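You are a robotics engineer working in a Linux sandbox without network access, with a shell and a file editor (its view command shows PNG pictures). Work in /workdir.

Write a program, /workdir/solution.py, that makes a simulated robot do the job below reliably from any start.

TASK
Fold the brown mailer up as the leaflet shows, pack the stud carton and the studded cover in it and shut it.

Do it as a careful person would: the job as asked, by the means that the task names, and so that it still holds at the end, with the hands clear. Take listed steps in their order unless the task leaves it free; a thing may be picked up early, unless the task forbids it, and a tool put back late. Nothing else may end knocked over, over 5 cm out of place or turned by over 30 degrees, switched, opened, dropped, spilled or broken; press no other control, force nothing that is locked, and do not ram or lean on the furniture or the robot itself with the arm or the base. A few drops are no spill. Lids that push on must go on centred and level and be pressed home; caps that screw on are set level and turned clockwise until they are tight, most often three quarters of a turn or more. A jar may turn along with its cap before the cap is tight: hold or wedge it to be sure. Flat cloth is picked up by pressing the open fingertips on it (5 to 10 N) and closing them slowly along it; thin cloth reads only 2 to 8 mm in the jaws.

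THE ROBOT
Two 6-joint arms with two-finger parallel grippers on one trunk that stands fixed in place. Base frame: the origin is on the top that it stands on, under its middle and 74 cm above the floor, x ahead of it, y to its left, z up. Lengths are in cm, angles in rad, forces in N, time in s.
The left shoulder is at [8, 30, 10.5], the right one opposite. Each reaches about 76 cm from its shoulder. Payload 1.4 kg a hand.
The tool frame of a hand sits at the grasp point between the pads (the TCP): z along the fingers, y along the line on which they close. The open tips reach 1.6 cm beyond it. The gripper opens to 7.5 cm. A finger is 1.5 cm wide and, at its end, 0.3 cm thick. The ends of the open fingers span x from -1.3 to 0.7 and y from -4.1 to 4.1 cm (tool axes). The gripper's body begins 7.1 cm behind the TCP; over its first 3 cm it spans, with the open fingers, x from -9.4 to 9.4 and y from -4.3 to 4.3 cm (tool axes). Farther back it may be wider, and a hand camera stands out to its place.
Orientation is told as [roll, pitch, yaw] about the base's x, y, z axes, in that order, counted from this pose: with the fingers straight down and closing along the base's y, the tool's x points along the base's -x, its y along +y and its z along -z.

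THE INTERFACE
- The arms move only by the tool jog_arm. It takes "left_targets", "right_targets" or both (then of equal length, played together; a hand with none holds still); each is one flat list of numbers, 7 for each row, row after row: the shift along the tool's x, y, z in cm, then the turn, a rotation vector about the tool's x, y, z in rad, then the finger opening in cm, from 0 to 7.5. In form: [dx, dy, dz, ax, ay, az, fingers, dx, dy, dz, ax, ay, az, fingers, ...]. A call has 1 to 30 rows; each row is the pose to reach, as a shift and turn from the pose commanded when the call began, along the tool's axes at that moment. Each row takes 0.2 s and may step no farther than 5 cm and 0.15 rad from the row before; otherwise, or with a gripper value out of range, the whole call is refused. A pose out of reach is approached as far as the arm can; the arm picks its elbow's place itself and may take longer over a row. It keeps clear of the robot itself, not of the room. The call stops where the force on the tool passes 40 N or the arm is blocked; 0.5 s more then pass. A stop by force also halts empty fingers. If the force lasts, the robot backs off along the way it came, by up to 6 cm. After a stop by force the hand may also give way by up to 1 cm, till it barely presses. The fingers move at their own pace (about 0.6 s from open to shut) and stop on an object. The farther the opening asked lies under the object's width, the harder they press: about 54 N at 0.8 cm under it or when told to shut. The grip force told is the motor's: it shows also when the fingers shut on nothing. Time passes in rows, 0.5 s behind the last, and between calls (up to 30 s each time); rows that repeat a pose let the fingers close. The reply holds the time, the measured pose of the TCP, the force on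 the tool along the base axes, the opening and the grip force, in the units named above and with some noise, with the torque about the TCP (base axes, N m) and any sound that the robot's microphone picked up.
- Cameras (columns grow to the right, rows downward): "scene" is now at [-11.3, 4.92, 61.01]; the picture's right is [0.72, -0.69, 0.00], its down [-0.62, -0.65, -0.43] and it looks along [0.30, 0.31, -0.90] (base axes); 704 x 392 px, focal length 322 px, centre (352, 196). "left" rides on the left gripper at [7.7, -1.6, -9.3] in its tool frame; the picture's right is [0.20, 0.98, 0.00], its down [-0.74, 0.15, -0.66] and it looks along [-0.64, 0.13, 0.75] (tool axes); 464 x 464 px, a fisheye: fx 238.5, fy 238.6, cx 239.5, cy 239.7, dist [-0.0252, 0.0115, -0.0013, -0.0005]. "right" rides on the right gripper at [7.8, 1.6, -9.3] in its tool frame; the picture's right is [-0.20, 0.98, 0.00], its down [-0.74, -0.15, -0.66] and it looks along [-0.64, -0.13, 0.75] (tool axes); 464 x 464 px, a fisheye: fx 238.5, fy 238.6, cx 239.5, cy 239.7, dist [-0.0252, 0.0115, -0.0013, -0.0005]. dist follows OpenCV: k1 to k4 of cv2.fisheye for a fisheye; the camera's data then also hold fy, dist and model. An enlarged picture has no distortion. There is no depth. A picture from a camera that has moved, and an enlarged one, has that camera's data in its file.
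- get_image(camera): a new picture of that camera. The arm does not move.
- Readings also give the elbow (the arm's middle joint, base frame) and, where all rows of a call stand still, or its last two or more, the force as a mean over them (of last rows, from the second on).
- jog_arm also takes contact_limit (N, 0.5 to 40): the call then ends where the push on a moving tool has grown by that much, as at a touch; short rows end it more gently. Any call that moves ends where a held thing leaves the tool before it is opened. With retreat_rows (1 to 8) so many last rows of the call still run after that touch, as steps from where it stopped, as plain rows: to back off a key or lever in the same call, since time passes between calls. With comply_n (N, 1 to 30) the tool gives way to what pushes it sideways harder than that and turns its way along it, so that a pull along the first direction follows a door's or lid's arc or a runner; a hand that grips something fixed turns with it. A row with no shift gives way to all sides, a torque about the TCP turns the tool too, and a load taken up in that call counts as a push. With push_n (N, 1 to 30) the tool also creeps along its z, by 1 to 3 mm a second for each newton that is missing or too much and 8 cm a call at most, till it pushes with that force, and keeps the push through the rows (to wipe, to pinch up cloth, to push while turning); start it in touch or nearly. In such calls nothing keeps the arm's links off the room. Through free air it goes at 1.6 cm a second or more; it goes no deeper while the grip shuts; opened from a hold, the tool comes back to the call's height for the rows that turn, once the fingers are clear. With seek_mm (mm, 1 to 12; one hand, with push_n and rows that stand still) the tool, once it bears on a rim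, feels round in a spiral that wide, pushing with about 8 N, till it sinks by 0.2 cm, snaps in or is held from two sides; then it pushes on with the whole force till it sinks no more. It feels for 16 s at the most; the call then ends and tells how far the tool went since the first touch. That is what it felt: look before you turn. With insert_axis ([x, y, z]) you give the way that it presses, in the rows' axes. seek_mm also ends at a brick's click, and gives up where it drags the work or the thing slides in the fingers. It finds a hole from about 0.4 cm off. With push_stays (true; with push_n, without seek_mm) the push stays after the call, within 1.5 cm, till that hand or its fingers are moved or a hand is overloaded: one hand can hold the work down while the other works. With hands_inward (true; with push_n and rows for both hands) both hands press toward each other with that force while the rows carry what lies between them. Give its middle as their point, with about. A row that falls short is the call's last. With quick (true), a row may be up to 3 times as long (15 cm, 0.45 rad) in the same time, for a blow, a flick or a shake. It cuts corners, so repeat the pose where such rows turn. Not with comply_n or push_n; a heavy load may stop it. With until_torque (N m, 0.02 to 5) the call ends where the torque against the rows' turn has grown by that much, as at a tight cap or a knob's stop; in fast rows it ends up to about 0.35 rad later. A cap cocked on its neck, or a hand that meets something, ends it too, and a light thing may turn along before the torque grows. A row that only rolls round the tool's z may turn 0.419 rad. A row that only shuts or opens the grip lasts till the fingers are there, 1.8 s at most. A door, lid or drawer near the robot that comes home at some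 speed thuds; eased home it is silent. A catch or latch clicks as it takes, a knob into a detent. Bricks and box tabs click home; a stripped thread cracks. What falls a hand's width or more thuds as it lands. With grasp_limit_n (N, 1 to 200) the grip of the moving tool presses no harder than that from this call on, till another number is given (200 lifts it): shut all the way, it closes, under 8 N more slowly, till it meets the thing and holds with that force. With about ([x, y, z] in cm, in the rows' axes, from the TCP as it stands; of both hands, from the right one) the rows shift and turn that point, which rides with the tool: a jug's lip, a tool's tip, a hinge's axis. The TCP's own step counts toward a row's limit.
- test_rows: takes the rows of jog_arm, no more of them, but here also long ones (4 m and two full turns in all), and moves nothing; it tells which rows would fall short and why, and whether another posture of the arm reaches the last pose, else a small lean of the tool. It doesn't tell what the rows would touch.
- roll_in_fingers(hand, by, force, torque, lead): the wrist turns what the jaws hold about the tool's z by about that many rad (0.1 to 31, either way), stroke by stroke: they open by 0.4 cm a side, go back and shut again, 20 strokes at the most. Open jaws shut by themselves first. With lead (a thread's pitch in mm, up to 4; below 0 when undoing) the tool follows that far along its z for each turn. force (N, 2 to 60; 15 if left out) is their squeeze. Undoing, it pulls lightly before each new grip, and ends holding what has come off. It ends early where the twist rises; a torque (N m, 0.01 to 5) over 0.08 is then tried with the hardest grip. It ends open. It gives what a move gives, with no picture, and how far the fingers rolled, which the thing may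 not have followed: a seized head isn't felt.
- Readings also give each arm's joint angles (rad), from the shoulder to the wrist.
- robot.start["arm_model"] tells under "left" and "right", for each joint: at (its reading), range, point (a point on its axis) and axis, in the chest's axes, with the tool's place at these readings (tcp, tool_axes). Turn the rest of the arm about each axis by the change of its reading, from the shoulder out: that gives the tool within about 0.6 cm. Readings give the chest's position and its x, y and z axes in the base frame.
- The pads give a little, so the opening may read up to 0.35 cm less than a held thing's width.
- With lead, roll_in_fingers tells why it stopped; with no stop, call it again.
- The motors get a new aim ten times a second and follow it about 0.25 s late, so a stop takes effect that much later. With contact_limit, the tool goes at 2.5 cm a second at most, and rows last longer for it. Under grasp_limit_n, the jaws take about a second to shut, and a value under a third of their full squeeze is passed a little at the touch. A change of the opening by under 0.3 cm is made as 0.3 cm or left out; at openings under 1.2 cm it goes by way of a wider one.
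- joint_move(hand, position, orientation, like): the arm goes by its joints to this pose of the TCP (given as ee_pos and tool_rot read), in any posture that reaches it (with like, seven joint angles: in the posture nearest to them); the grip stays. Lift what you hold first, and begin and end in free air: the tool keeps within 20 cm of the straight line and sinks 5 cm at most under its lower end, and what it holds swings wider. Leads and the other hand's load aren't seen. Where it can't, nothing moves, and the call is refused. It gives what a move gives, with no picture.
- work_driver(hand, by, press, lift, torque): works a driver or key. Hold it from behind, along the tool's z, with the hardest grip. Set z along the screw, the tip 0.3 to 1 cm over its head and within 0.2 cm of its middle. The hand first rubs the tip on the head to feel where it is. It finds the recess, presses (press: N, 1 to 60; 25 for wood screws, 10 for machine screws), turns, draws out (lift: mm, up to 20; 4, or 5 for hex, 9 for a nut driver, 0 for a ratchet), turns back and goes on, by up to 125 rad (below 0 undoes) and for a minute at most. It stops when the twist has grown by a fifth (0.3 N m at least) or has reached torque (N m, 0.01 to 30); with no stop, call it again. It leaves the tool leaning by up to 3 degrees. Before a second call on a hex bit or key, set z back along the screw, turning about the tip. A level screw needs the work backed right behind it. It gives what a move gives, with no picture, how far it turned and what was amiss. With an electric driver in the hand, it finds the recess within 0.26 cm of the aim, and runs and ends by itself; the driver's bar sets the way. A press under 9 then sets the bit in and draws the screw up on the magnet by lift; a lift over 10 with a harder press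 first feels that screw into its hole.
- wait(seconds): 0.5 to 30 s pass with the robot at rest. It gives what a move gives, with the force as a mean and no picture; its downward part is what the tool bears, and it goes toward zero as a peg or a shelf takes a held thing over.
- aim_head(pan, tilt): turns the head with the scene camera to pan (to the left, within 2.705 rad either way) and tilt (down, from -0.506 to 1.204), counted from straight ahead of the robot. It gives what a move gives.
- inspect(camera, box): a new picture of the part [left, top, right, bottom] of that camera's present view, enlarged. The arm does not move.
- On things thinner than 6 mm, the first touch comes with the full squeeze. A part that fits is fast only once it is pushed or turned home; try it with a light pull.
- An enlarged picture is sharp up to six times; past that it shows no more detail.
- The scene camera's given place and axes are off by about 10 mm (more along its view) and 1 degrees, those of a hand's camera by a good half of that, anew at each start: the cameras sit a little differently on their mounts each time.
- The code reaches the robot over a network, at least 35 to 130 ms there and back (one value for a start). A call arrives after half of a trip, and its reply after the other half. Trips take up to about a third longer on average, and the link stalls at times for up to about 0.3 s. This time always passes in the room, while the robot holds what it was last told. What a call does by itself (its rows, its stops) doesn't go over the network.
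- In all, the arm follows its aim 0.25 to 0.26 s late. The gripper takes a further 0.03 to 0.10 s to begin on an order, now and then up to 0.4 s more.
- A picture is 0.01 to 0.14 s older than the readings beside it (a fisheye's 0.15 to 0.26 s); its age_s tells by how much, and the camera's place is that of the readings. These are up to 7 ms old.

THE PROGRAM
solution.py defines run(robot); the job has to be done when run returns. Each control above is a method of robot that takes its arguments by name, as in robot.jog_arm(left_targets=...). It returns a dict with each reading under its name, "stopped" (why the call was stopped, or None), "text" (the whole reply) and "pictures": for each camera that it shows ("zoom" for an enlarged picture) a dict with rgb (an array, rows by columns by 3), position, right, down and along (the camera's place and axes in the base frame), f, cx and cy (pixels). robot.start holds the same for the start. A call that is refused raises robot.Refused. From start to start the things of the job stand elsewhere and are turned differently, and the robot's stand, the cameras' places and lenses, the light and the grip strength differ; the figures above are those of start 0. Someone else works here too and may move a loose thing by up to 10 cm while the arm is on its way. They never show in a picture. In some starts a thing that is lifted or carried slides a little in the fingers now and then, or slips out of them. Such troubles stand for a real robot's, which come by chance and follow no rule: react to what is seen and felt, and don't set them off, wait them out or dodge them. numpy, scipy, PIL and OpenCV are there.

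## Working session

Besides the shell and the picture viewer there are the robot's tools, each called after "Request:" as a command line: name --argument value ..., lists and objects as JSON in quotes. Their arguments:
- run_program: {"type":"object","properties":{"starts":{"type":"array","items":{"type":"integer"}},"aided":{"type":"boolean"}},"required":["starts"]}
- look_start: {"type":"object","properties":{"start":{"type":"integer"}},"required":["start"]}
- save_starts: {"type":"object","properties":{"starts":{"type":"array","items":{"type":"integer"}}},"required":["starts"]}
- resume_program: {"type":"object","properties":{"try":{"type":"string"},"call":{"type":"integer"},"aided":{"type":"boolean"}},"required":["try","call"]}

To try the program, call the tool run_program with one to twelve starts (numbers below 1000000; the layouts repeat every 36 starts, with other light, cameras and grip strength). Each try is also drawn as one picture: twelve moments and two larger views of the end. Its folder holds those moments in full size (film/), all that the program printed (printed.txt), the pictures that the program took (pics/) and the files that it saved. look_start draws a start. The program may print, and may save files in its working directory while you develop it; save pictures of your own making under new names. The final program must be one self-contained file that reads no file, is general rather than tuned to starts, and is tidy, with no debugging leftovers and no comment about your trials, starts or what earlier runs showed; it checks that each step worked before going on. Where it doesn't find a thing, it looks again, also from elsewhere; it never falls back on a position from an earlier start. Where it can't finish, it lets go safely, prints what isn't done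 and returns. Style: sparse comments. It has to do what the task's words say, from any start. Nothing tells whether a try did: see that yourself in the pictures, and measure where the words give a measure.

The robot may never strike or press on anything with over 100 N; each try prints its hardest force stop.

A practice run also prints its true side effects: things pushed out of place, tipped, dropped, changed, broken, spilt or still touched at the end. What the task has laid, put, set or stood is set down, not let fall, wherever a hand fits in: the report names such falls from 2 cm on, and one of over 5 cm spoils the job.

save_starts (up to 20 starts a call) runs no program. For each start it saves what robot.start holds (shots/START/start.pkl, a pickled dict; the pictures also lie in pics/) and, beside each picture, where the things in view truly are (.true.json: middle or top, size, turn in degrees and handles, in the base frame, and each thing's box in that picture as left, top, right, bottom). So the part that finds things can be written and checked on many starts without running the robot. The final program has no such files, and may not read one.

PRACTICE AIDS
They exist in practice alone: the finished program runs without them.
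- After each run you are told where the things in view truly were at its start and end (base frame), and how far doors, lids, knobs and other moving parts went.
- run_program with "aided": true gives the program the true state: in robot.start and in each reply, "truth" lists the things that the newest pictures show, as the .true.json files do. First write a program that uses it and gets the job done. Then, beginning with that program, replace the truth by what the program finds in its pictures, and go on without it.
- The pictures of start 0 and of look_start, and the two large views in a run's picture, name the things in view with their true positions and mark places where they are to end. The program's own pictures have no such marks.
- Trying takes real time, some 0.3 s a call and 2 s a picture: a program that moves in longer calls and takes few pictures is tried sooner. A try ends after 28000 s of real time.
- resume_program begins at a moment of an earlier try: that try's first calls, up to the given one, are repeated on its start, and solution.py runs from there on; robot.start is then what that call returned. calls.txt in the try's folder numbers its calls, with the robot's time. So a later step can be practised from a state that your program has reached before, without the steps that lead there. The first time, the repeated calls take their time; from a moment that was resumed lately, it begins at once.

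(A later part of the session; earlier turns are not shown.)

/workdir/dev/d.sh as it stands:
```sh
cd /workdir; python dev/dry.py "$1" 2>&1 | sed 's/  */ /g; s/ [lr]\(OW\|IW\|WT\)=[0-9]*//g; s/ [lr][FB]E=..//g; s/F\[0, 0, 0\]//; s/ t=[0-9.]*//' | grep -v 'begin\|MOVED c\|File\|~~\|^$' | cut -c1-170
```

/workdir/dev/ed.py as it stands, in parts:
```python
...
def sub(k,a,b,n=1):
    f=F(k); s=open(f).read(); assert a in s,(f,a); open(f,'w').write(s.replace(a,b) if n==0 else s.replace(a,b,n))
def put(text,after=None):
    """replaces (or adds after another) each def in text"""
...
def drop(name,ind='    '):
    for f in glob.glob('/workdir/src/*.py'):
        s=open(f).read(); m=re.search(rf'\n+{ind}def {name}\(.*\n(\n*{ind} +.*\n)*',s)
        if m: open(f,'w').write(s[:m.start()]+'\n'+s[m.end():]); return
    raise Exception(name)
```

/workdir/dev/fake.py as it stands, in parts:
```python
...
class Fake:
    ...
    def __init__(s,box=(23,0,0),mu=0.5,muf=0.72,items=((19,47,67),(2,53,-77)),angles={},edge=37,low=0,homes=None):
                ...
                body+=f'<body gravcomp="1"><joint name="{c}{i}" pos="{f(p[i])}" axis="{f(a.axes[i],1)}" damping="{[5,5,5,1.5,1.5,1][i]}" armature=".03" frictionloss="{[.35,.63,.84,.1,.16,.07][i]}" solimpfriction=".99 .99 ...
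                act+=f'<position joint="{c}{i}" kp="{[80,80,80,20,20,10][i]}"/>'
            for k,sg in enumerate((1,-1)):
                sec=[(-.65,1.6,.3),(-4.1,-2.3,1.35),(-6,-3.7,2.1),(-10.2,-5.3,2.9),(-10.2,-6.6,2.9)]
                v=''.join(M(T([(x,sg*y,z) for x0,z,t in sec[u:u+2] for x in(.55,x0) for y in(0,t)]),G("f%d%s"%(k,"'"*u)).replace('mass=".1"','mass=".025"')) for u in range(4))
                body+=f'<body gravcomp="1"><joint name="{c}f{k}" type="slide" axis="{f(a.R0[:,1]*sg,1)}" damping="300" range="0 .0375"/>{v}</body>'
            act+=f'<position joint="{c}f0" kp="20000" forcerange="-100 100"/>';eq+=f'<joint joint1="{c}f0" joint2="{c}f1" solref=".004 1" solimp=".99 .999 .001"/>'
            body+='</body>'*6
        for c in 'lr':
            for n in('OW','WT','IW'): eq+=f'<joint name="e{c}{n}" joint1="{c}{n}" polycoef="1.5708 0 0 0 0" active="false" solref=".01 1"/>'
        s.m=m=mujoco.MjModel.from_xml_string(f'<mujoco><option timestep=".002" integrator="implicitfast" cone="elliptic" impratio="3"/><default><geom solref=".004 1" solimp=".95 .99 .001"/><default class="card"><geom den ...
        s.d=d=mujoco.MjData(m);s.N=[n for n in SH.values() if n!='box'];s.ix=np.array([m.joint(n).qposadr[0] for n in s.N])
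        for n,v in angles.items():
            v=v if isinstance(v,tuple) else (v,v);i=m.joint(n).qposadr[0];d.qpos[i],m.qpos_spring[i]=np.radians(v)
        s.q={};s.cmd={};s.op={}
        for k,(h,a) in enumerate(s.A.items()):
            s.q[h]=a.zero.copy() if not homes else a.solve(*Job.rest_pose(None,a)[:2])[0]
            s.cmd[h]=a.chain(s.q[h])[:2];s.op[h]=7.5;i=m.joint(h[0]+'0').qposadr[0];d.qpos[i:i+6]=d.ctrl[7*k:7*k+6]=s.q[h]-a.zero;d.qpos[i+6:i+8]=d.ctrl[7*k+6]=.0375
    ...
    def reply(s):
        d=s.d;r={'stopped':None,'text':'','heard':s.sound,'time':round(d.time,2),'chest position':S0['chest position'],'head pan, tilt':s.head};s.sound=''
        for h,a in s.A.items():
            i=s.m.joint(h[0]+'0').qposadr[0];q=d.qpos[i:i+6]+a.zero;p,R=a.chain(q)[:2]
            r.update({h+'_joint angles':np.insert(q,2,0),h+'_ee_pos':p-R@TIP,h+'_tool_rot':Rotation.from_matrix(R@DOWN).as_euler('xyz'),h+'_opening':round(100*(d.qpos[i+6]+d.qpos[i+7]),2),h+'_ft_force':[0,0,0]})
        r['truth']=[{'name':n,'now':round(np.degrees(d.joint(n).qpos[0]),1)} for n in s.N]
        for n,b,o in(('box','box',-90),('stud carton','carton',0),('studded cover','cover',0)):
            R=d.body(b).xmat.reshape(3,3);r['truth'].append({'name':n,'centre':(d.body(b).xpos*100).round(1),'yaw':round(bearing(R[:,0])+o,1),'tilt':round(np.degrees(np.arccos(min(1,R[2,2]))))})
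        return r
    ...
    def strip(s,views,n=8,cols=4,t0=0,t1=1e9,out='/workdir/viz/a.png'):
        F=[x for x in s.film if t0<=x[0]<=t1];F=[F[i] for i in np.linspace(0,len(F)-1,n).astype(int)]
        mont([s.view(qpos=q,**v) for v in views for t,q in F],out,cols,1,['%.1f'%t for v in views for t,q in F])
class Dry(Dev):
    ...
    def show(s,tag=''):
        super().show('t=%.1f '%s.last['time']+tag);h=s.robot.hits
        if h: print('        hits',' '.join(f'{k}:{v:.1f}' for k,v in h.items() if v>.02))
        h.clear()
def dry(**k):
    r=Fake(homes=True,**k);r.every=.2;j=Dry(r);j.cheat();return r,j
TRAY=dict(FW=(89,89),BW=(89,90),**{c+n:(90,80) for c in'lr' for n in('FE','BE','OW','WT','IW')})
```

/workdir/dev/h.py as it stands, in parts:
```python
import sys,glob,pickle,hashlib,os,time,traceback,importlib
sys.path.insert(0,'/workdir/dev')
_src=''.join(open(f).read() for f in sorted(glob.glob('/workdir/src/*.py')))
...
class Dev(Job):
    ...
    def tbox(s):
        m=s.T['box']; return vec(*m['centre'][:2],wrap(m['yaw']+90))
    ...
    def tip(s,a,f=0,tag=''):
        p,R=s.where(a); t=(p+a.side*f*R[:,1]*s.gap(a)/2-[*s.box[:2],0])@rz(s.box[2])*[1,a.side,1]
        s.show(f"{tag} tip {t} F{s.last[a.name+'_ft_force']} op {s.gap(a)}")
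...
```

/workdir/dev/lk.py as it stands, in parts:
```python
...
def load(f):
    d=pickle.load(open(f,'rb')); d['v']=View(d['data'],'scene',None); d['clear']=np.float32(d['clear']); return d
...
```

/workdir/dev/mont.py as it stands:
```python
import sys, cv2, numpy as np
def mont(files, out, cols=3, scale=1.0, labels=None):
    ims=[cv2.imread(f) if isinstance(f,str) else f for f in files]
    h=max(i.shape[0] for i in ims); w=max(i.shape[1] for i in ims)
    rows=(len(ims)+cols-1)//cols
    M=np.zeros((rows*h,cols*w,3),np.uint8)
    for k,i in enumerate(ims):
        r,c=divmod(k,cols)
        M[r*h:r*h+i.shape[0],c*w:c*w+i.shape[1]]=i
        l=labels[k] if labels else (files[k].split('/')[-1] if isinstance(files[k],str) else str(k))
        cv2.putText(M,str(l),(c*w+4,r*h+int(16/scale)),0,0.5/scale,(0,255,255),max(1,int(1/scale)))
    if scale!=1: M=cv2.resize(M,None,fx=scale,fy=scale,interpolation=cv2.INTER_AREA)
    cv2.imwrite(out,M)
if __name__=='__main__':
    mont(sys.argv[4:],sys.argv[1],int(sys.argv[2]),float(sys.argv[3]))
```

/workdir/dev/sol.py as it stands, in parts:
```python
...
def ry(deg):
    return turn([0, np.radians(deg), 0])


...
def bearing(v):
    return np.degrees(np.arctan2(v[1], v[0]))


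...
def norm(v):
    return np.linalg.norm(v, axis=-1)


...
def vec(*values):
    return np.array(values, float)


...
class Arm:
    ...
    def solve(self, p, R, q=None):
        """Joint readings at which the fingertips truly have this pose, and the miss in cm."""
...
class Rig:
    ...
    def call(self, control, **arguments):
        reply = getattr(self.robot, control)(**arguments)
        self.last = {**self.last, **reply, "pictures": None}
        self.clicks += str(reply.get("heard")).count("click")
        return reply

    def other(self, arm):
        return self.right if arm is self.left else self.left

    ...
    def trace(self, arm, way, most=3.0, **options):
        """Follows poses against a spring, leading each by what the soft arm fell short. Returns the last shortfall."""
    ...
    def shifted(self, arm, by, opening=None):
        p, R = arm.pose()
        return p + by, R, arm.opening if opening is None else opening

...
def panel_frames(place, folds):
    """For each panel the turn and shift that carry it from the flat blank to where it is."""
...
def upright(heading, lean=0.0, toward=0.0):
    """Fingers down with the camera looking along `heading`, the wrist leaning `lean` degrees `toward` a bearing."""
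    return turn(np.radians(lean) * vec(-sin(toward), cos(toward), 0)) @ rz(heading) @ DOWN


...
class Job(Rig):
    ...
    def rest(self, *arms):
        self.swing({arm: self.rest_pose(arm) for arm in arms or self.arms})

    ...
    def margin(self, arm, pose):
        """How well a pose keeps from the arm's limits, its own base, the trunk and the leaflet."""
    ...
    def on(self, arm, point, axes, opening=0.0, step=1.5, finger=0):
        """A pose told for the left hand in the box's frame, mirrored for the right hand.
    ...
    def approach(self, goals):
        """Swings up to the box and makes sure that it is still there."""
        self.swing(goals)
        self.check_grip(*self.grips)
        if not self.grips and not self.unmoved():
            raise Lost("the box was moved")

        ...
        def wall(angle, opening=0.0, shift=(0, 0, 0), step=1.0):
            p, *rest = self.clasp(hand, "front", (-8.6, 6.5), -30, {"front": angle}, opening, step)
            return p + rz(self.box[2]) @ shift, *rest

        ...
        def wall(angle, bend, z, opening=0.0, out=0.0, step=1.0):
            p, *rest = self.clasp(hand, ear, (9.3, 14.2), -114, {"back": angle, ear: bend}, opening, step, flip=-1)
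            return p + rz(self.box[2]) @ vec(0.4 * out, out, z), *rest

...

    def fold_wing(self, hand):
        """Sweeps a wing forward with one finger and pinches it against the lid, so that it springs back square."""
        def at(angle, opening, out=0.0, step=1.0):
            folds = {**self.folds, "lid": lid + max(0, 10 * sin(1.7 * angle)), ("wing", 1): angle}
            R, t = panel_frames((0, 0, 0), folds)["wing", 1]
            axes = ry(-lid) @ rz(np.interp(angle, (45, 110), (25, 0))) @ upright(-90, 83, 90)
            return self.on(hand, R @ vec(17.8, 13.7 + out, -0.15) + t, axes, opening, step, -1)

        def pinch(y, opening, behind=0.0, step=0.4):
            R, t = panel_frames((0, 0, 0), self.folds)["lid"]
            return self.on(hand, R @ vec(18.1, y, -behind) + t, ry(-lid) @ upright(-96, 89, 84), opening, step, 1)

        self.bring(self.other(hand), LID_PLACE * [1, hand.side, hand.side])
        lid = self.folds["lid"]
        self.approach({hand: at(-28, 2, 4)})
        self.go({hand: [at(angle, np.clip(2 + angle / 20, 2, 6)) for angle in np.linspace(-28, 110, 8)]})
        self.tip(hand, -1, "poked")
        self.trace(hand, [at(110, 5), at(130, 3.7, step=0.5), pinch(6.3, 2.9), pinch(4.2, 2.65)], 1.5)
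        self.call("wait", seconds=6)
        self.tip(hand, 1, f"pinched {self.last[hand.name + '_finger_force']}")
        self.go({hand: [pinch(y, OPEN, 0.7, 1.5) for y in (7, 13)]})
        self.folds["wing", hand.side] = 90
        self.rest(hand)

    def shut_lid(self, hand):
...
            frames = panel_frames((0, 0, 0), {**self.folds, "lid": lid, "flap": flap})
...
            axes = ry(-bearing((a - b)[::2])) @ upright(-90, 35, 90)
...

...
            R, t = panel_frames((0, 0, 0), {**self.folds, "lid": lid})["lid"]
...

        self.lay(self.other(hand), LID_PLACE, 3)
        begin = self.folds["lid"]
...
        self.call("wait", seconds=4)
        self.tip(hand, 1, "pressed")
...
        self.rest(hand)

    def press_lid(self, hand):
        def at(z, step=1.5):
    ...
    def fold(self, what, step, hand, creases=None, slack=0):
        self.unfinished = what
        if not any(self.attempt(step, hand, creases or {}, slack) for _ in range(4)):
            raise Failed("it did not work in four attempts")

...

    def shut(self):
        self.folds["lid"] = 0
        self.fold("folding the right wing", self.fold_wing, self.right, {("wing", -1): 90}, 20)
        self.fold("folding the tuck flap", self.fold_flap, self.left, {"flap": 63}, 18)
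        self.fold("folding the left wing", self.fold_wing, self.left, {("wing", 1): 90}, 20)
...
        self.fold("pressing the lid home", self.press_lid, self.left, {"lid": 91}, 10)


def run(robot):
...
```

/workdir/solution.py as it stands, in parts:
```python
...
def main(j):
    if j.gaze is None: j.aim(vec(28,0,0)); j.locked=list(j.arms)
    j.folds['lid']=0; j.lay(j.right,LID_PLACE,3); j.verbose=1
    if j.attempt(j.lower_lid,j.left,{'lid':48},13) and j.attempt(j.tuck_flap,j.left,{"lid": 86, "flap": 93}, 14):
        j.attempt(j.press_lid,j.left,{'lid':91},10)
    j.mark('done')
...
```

```bash
cd /workdir; python - <<'E'
import sys; sys.path.insert(0,'/workdir/dev')
from ed import *
drop('lower_lid'); drop('tuck_flap'); drop('astride')
put('''
    def shut_lid(self, hand):
        """Pinches the flap toward the lid, and turns both down until the flap is behind the front wall."""
        def pinch(lid, flap, press=0.0):
            frames = panel_frames((0, 0, 0), {**self.folds, "lid": lid, "flap": flap})
            a, b = (frames[name][0] @ vec(x, 1, 0) + frames[name][1] for name, x in (("lid", 20.3), ("flap", 28)))
            axes = ry(-bearing((a - b)[::2])) @ upright(-90, 35, 90)
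            return self.on(hand, (a + b) / 2 - press * UP, axes, norm(a - b), 0.6)

        def astride(lid, behind, below, opening, step=1.0):
            R, t = panel_frames((0, 0, 0), {**self.folds, "lid": lid})["lid"]
            return self.on(hand, R @ vec(24.26, 1, 0) + t + (behind, 0, -below), upright(-90, 35, 90), opening, step, 1)

        self.lay(self.other(hand), LID_PLACE, 3)
        begin = self.folds["lid"]
        self.approach({hand: astride(begin, 1.4, -4.7, 5.3)})
        self.go({hand: [astride(begin, 1.4, 1, 5.3)]})
        self.trace(hand, [pinch(begin, 108), pinch(begin + 3, 120), pinch(begin + 6, 130)], 1.5)
        self.tip(hand, 1, f"seated {self.last[hand.name + '_finger_force']}")
        self.trace(hand, [pinch(lid, 130, 0.3 * (lid < 40)) for lid in np.linspace(begin + 14, 73, 7)], 2)
        self.tip(hand, 1, "down")
        self.go({hand: [pinch(76, 100), astride(82, 4.3, 0.5, 6.5, 0.7), astride(90, 4.3, 0.4, 6.5, TOUCH)]})
        self.call("wait", seconds=4)
        self.tip(hand, 1, "pressed")
        self.go({hand: [self.shifted(hand, 2 * UP), astride(25, 0, -6, 7, 2)]})
        self.rest(hand)
''','fold_wing')
put('''
    def shut(self):
        self.folds["lid"] = 0
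        self.fold("folding the right wing", self.fold_wing, self.right, {("wing", -1): 90}, 20)
        self.fold("folding the tuck flap", self.fold_flap, self.left, {"flap": 63}, 18)
        self.fold("folding the left wing", self.fold_wing, self.left, {("wing", 1): 90}, 20)
        self.fold("tucking the lid in", self.shut_lid, self.left, {"lid": 86, "flap": 93}, 14)
        self.fold("pressing the lid home", self.press_lid, self.left, {"lid": 91}, 10)
''')
E
cat > dev/t_lid.py <<'E'
import sys; sys.path[:0]=['/workdir/dev','/workdir']
from fake import *
import io,contextlib
def go(muf=.72,err=(0,0),mu=.5,k=2,fl=.1,verbose=0,fn='shut_lid',ang={}):
    r,j=dry(box=(*LID_PLACE,),muf=muf,mu=mu,angles={**TRAY,'lWG':90,'rWG':90,'FLAP':63,**ang},items=((LID_PLACE[0]+.5,-10,6,.3),(LID_PLACE[0],-2,6,.3)),edge=50)
    m=r.m
    for n in('BW','FW'): m.jnt_stiffness[m.joint(n).id]*=40; m.dof_damping[m.joint(n).dofadr[0]]*=5
    for n in('LID','FLAP'): m.jnt_stiffness[m.joint(n).id]*=k
    m.dof_frictionloss[m.joint('LID').dofadr[0]]=fl
    j.look=lambda *a:0; j.unmoved=lambda:True; j.box=j.box+[err[0],0,0]; j.left.fit[8]=err[1]; j.locked=list(j.arms)
    out=[]; g=j.go
    def go(*a,**kw):
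        g(*a,**kw); out.append('%d/%d'%(j.T['LID']['now'],j.T['FLAP']['now']))
    j.go=go; j.verbose=verbose
    with contextlib.redirect_stdout(sys.stdout if verbose else io.StringIO()):
        try: getattr(j,fn)(j.left)
        except Failed as e: out.append(str(e))
    print(muf,err,mu,k,fl,' '.join(out),'slid %.1f'%(j.tbox()[0]-LID_PLACE[0]))
    return r,j
if __name__=='__main__':
    for muf in(.45,.72,1.2):
        for err in((0,0),(.6,.6),(-.6,-.6),(.6,-.6),(-.6,.6)): go(muf,err)
    go(mu=.3,fl=.2); go(k=1,fl=0); go(k=3,fl=.05)
E
python dev/t_lid.py
```

```text
0.45 (0, 0) 0.5 2 0.1 5/92 the left arm cannot reach [32.4 -4.5 15.8] slid 0.0
0.45 (0.6, 0.6) 0.5 2 0.1 5/97 the left arm cannot reach [33.  -4.5 15.8] slid 0.0
0.45 (-0.6, -0.6) 0.5 2 0.1 5/86 the left arm cannot reach [31.8 -4.5 15.8] slid 0.0
0.45 (0.6, -0.6) 0.5 2 0.1 4/84 the left arm cannot reach [33.  -4.5 15.8] slid 0.0
0.45 (-0.6, 0.6) 0.5 2 0.1 6/99 the left arm cannot reach [31.8 -4.5 15.8] slid 0.0
0.72 (0, 0) 0.5 2 0.1 2/96 the left arm cannot reach [32.4 -4.5 15.8] slid 0.0
0.72 (0.6, 0.6) 0.5 2 0.1 2/102 the left arm cannot reach [33.  -4.5 15.8] slid 0.1
0.72 (-0.6, -0.6) 0.5 2 0.1 2/90 the left arm cannot reach [31.8 -4.5 15.8] slid 0.0
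0.72 (0.6, -0.6) 0.5 2 0.1 1/88 the left arm cannot reach [33.  -4.5 15.8] slid 0.0
0.72 (-0.6, 0.6) 0.5 2 0.1 3/102 the left arm cannot reach [31.8 -4.5 15.8] slid 0.0
1.2 (0, 0) 0.5 2 0.1 0/97 the left arm cannot reach [32.4 -4.5 15.8] slid 0.0
1.2 (0.6, 0.6) 0.5 2 0.1 1/103 the left arm cannot reach [33.  -4.5 15.8] slid 0.1
1.2 (-0.6, -0.6) 0.5 2 0.1 0/92 the left arm cannot reach [31.8 -4.5 15.8] slid 0.0
1.2 (0.6, -0.6) 0.5 2 0.1 0/89 the left arm cannot reach [33.  -4.5 15.8] slid 0.0
1.2 (-0.6, 0.6) 0.5 2 0.1 1/103 the left arm cannot reach [31.8 -4.5 15.8] slid 0.1
0.72 (0, 0) 0.3 2 0.2 2/96 the left arm cannot reach [32.4 -4.5 15.8] slid 0.0
0.72 (0, 0) 0.5 1 0 2/102 the left arm cannot reach [32.4 -4.5 15.8] slid 0.0
0.72 (0, 0) 0.5 3 0.05 2/90 the left arm cannot reach [32.4 -4.5 15.8] slid 0.1
```

```bash
cd /workdir; cat > /tmp/a.py <<'E'
import sys; sys.path.insert(0,'dev')
from h import *
st=pickle.load(open('shots/4/start.pkl','rb'))
class R: start=st
j=Job(R); hand=j.left
def pinch(lid,flap,lean):
    frames = panel_frames((0, 0, 0), {'back':90, "lid": lid, "flap": flap})
    a, b = (frames[name][0] @ vec(x, 1, 0) + frames[name][1] for name, x in (("lid", 20.3), ("flap", 28)))
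    return j.on(hand,(a+b)/2,ry(-bearing((a - b)[::2])) @ upright(-90, lean, 90),norm(a-b))
res=[]
for lean in (15,25,35,45):
  for x in (22,25,28):
    for y in (-6,2,10):
      for yaw in (-20,-6,6,20):
        j.box=vec(x,y,yaw)
        m=[j.margin(hand,p) for p in [j.on(hand,(5,1,23),upright(-90,lean,90)),pinch(0,108,lean),pinch(40,130,lean),pinch(73,130,lean),j.on(hand,(-4.5,1,6),upright(-90,lean,90))]]
        res.append((min(m),lean,x,y,yaw,np.round(m,1)))
res.sort(key=lambda r:-r[0])
for r in res[:12]: print(r[1:])
print([r[1:] for r in res if r[1:5]==(35,28,-6,6)])
print(np.degrees(hand.limits))
for b in [(28,-6,6),(25,2,6)]:
  j.box=vec(*b); print([np.degrees(hand.solve(*pinch(*k,35)[:2])[0]).round() for k in[(0,108),(73,130)]])
E
python /tmp/a.py
```

```text
(45, 28, -6, 6, array([4. , 3.9, 3.9, 3.5, 3.8]))
(45, 25, 2, 6, array([4. , 2.9, 4. , 3. , 4. ]))
(45, 28, 2, 20, array([4. , 4. , 4. , 2.8, 4. ]))
(45, 28, 10, 20, array([4. , 2.3, 4. , 3.4, 3.9]))
(45, 25, 10, 20, array([4. , 2.8, 3.9, 2.8, 2.1]))
(35, 28, 2, 20, array([3.8, 2.8, 4. , 2.1, 3.9]))
(45, 28, 2, 6, array([4. , 1.8, 4. , 3.8, 4. ]))
(45, 28, -6, 20, array([3.9, 4. , 4. , 1.1, 3.9]))
(35, 25, 10, 20, array([3.3, 1.1, 4. , 1. , 2.7]))
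(35, 28, -6, 20, array([4. , 4. , 4. , 0.8, 4. ]))
(45, 25, -6, 6, array([3.8, 4. , 4. , 0.6, 3.8]))
(45, 22, -6, -6, array([4. , 2.5, 4. , 0.3, 4. ]))
[(35, 28, -6, 6, array([  2.8, -80.1,   4. ,   2.2,   4. ]))]
[[-146.85  -86.85    3.15  -86.85    3.15 -116.85]
 [ 171.85  116.85  173.85   86.85  176.85  116.85]]
[array([ 36.,  47.,  37.,  87.,  40., -35.]), array([ 78.,   2., 130.,   1., 121., -34.])]
[array([ 29.,  27.,  69.,  87.,  40., -46.]), array([ 82., -18., 146.,   6., 124., -32.])]
```

```bash
cd /workdir; sed -i 's/upright(-90, 35, 90)/upright(-90, 44, 90)/' src/60_lid.py; python dev/t_lid.py
```

```text
Traceback (most recent call last):
  File "/workdir/dev/t_lid.py", line 22, in <module>
    for err in((0,0),(.6,.6),(-.6,-.6),(.6,-.6),(-.6,.6)): go(muf,err)
                                                           ~~^^^^^^^^^
  File "/workdir/dev/t_lid.py", line 16, in go
    try: getattr(j,fn)(j.left)
         ~~~~~~~~~~~~~^^^^^^^^
  File "/workdir/dev/sol.py", line 1409, in shut_lid
    self.tip(hand, 1, f"seated {self.last[hand.name + '_finger_force']}")
                                ~~~~~~~~~^^^^^^^^^^^^^^^^^^^^^^^^^^^^^
KeyError: 'left_finger_force'
```

```bash
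cd /workdir; sed -i "s/h+'_ft_force':\[0,0,0\]/h+'_ft_force':[0,0,0],h+'_finger_force':9/" dev/fake.py; python dev/t_lid.py
```

```text
0.45 (0, 0) 0.5 2 0.1 5/91 9/84 27/94 60/88 56/79 64/82 72/83 62/71 68/71 72/70 77/73 85/58 50/63 slid 3.3
0.45 (0.6, 0.6) 0.5 2 0.1 4/96 9/89 51/86 73/82 66/78 73/82 76/84 67/71 69/69 72/68 80/66 86/57 51/63 slid 4.4
0.45 (-0.6, -0.6) 0.5 2 0.1 5/85 8/79 12/94 28/103 34/88 52/88 60/88 56/78 62/74 68/72 74/73 84/60 50/63 slid 2.8
0.45 (0.6, -0.6) 0.5 2 0.1 4/83 8/74 12/88 57/78 53/74 64/76 73/76 78/76 70/68 75/67 80/69 84/61 50/63 slid 3.5
0.45 (-0.6, 0.6) 0.5 2 0.1 6/98 9/92 20/109 41/118 42/102 62/93 70/89 64/75 67/72 72/68 80/66 86/58 51/66 slid 3.3
0.72 (0, 0) 0.5 2 0.1 2/95 6/89 13/106 30/116 31/108 52/104 64/99 59/80 65/76 70/73 77/73 85/59 50/65 slid 3.5
0.72 (0.6, 0.6) 0.5 2 0.1 2/101 5/96 31/108 50/116 53/99 65/95 66/98 78/97 77/98 76/98 75/98 90/89 90/89 slid 3.0
0.72 (-0.6, -0.6) 0.5 2 0.1 2/89 6/81 10/96 18/108 23/98 48/94 60/90 56/79 62/75 68/72 75/72 84/60 50/63 slid 2.8
0.72 (0.6, -0.6) 0.5 2 0.1 1/88 5/80 8/97 48/88 50/82 60/85 69/86 73/87 64/75 69/72 76/72 84/60 50/63 slid 4.0
0.72 (-0.6, 0.6) 0.5 2 0.1 3/101 8/92 19/109 41/119 39/108 57/102 65/98 63/80 68/74 73/72 80/69 86/57 51/66 slid 3.1
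1.2 (0, 0) 0.5 2 0.1 0/97 4/90 9/108 21/120 20/117 40/115 56/110 56/103 64/84 70/81 77/81 85/61 50/67 slid 3.1
1.2 (0.6, 0.6) 0.5 2 0.1 1/102 4/97 24/113 43/122 39/117 55/113 67/109 60/99 68/82 73/80 80/77 86/59 51/68 slid 3.8
1.2 (-0.6, -0.6) 0.5 2 0.1 0/92 6/81 11/96 19/108 23/99 47/96 58/93 56/80 62/76 68/73 75/73 84/60 50/63 slid 2.8
1.2 (0.6, -0.6) 0.5 2 0.1 0/89 4/82 7/99 38/101 44/87 58/88 67/90 69/90 63/78 68/75 75/74 84/60 50/63 slid 4.0
1.2 (-0.6, 0.6) 0.5 2 0.1 1/103 7/91 20/107 44/116 42/106 58/100 65/97 63/80 68/75 73/71 80/69 86/56 51/65 slid 3.1
0.72 (0, 0) 0.3 2 0.2 2/95 6/89 13/106 29/116 30/109 51/105 64/99 59/80 65/76 69/73 77/72 85/59 50/65 slid 3.5
0.72 (0, 0) 0.5 1 0 2/102 3/99 6/116 7/129 16/128 27/129 38/130 46/130 55/129 64/128 75/127 89/91 89/91 slid 0.4
0.72 (0, 0) 0.5 3 0.05 2/89 8/81 28/89 55/88 52/78 63/81 71/82 61/74 66/71 69/70 77/69 85/60 49/63 slid 3.7
```

```bash
cd /workdir; cat > /tmp/a.py <<'E'
import sys; sys.path.insert(0,'dev')
from t_lid import *
Dry.tip=lambda s,a,f=0,tag='':(s.rep(a),s.show(tag)) if tag=='.' else None
r,j=go(verbose=1)
r.strip([dict(az=-84,el=5,at=(30,-6,13),half=13)],10,5,t0=7,t1=22)
E
python /tmp/a.py | sed 's/  */ /g; s/ [lr]\(OW\|IW\|WT\)=[0-9]*//g; s/ [lr][FB]E=..//g; s/F \[0, 0, 0\]//; s/ FW=.. BW=..//' | cut -c1-150 | head -27
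```

```text
 l p [32.91 -4.76 18.25] dp [-0.18 -0.3 1. ] dR [-1.5 -0.7 -0.6]  op 5.31
[2] t=6.4 . box [28. -6. 6.] LID=2 lWG=90 rWG=90 FLAP=96
 hits l.f1/FLAP:2.7
 l p [31.99 -4.76 16.73] dp [-0.46 -0.23 0.95] dR [-1.1 0.8 -0. ]  op 4.79
[3] t=9.3 . box [28.1 -6. 6. ] LID=6 lWG=90 rWG=90 FLAP=90
 hits l.f1/FLAP:2.6
 l p [31.81 -4.78 16.02] dp [-0.68 -0.41 1.45] dR [-1.9 0.7 -0.4]  op 4.15
[4] t=10.4 . box [28.2 -6. 6. ] tilt 3 LID=14 lWG=90 rWG=90 FLAP=106
 hits l.f1/FLAP:4.2 l.f0/LID:0.7
 l p [32.11 -4.75 15.26] dp [-0.35 -0.53 1.63] dR [-2.3 -0.4 -0.4]  op 3.61
[5] t=11.5 . box [28.5 -6. 5.9] tilt 14 LID=30 lWG=90 rWG=90 FLAP=117
 hits l.f0/LID:3.1 l.f1/FLAP:5.2
 l p [30.1 -5.04 15.19] dp [-0.56 -0.33 0.95] dR [-1.4 0.5 -0.4]  op 3.6
[6] t=12.8 . box [28.4 -6. 5.9] tilt 7 LID=32 lWG=90 rWG=90 FLAP=108
 hits l.f0/LID:3.4 l.f1/FLAP:5.2
 l p [29.26 -5.16 13.87] dp [-0.51 -0.56 1.08] dR [-1.9 0.1 -0.8]  op 3.59
[7] t=13.9 . box [28.7 -6. 5.9] tilt 15 LID=52 lWG=93 rWG=93 FLAP=104
 hits l.f0/LID:2.2 l.f1/FLAP:4.6
 l p [28.02 -5.2 12.54] dp [-0.59 -0.72 0.93] dR [-1.9 0.3 -1. ]  op 3.58
[8] t=15.0 . box [28.9 -5.9 5.8] tilt 16 LID=64 lWG=95 rWG=95 FLAP=99
 hits l.f0/LID:1.9 l.f1/FLAP:4.4
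 [9] MOVED carton [29.8 -9.9 5.8] [31.4 -9.6 3.6]
 [9] MOVED cover [29.2 -1.9 5.8] [31.3 -1.3 4.4]
 [9] MOVED box [28.9 -5.9 5.8] [31.5 -5.3 4.1]
 l p [27.22 -4.81 11.27] dp [-0.43 -0.4 0.41] dR [-1. 0.4 -0.7]  op 3.54
[9] t=16.1 . box [31.5 -5.3 4.1] LID=60 lWG=94 rWG=94 FLAP=80
 hits l.f0/LID:2.8 l.f1/FLAP:4.0
```

View /workdir/viz/a.png

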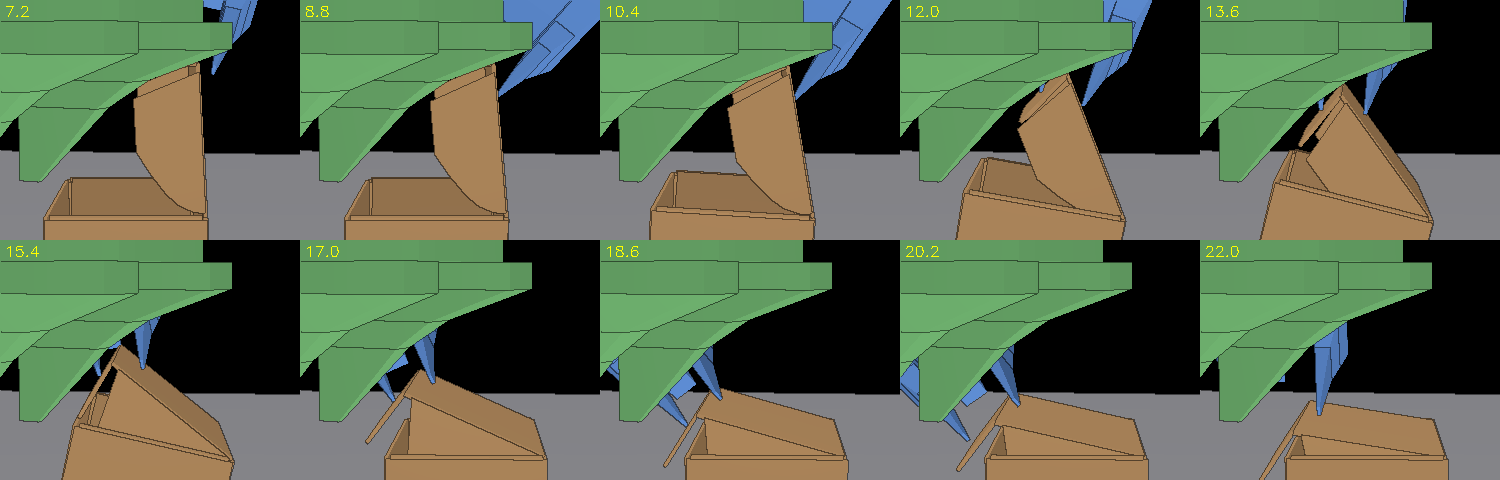

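```bash
cd /workdir; python - <<'E'
import sys; sys.path.insert(0,'/workdir/dev')
from ed import *
sub('dev/fake.py',"            for c in 'lr':\n                a=np.cumsum","            if getattr(s,'peak',0): s.most=max(getattr(s,'most',0),np.degrees(d.joint('LID').qpos[0])); m.dof_frictionloss[m.joint('LID').dofadr[0]]=s.peak*np.interp(s.most,(0,8,18,40),(.4,1,1,.08))\n            for c in 'lr':\n                a=np.cumsum")
sub('dev/t_lid.py',"m.dof_frictionloss[m.joint('LID').dofadr[0]]=fl","r.peak=fl; m.dof_solimp[m.joint('LID').dofadr[0],:2]=.9999; m.dof_solref[m.joint('LID').dofadr[0],0]=.004")
sub('dev/t_lid.py',"k=2,fl=.1","k=1.7,fl=.33")
sub('dev/t_lid.py',"getattr(j,fn)(j.left)","(getattr(Job,fn) if isinstance(fn,str) else fn)(j,j.left)")
E
cat > /tmp/a.py <<'E'
import sys; sys.path.insert(0,'dev')
from t_lid import *
def old(self,hand):
    def at(lid, flap, on_lid, on_flap):
        frames = panel_frames((0, 0, 0), {"back": 90, "lid": lid, "flap": flap})
        a, b = (frames[name][0] @ vec(24.26 + x, 1, -0.1) + frames[name][1] for name, x in (("lid", -on_lid), ("flap", on_flap)))
        return self.on(hand, (a + b) / 2, ry(-bearing((a - b)[::2])) @ upright(-90, 35, 90), norm(a - b), 0.7)
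    def astride(x, z, opening, step=1.0): return self.on(hand, (x, 1, z), upright(-90, 35, 90), opening, step, 1)
    self.approach({hand: astride(7.4, 23, 4.5)}); self.go({hand: [astride(7.4, 17.3, 4.7)]})
    self.trace(hand, [at(12, 118, 3, 4.3), at(28, 125, 4.8, 4.6), at(42, 130, 5.6, 4.7), at(53, 130, 5.6, 4.7),at(62, 130, 5.6, 4.5), at(69, 123, 5.5, 3.8), at(76, 106, 5, 2.2)], 1.5)
    self.go({hand: [astride(-0.5, 8, 7), astride(-1, 6.3, 7, TOUCH)]})
for muf in (.72,1.1):
  for k,fl in((1.2,.2),(1.7,.33),(1.7,.45)): go(muf,(.27,0),k=k,fl=fl,fn=old)
go(); go(1.1)
E
python /tmp/a.py; tail -3 runs/060_start13/log.txt | cut -c1-50
```

```text
0.72 (0.27, 0) 0.5 1.2 0.2 0/101 6/112 18/125 41/128 56/128 63/129 65/125 71/120 85/93 slid 0.1
0.72 (0.27, 0) 0.5 1.7 0.33 0/97 4/110 14/124 22/124 40/127 54/129 66/122 71/118 82/96 slid -0.4
0.72 (0.27, 0) 0.5 1.7 0.45 0/97 2/110 8/122 15/120 26/121 36/124 45/125 67/121 78/98 slid -1.1
1.1 (0.27, 0) 0.5 1.2 0.2 0/101 8/111 18/124 40/126 56/127 64/128 66/124 70/120 85/93 slid 0.2
1.1 (0.27, 0) 0.5 1.7 0.33 0/98 6/109 13/123 22/124 42/127 56/127 64/123 68/120 82/96 slid -0.3
1.1 (0.27, 0) 0.5 1.7 0.45 0/98 4/109 8/122 16/120 28/122 41/126 50/126 66/119 81/97 slid -0.9
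0.72 (0, 0) 0.5 1.7 0.33 0/98 0/95 0/113 1/127 5/128 12/131 31/130 48/128 57/128 67/128 76/127 85/94 87/92 slid 0.3
1.1 (0, 0) 0.5 1.7 0.33 0/99 0/94 0/112 1/127 5/128 12/131 31/130 48/128 57/128 67/128 76/127 85/94 86/92 slid 0.0
[360] MARK done t=966 box [26.7 -5.7  6. ]  FW=89 
[362] later box [26.7 -5.7  6. ]  FW=89 BW=91 lFE=
2
```

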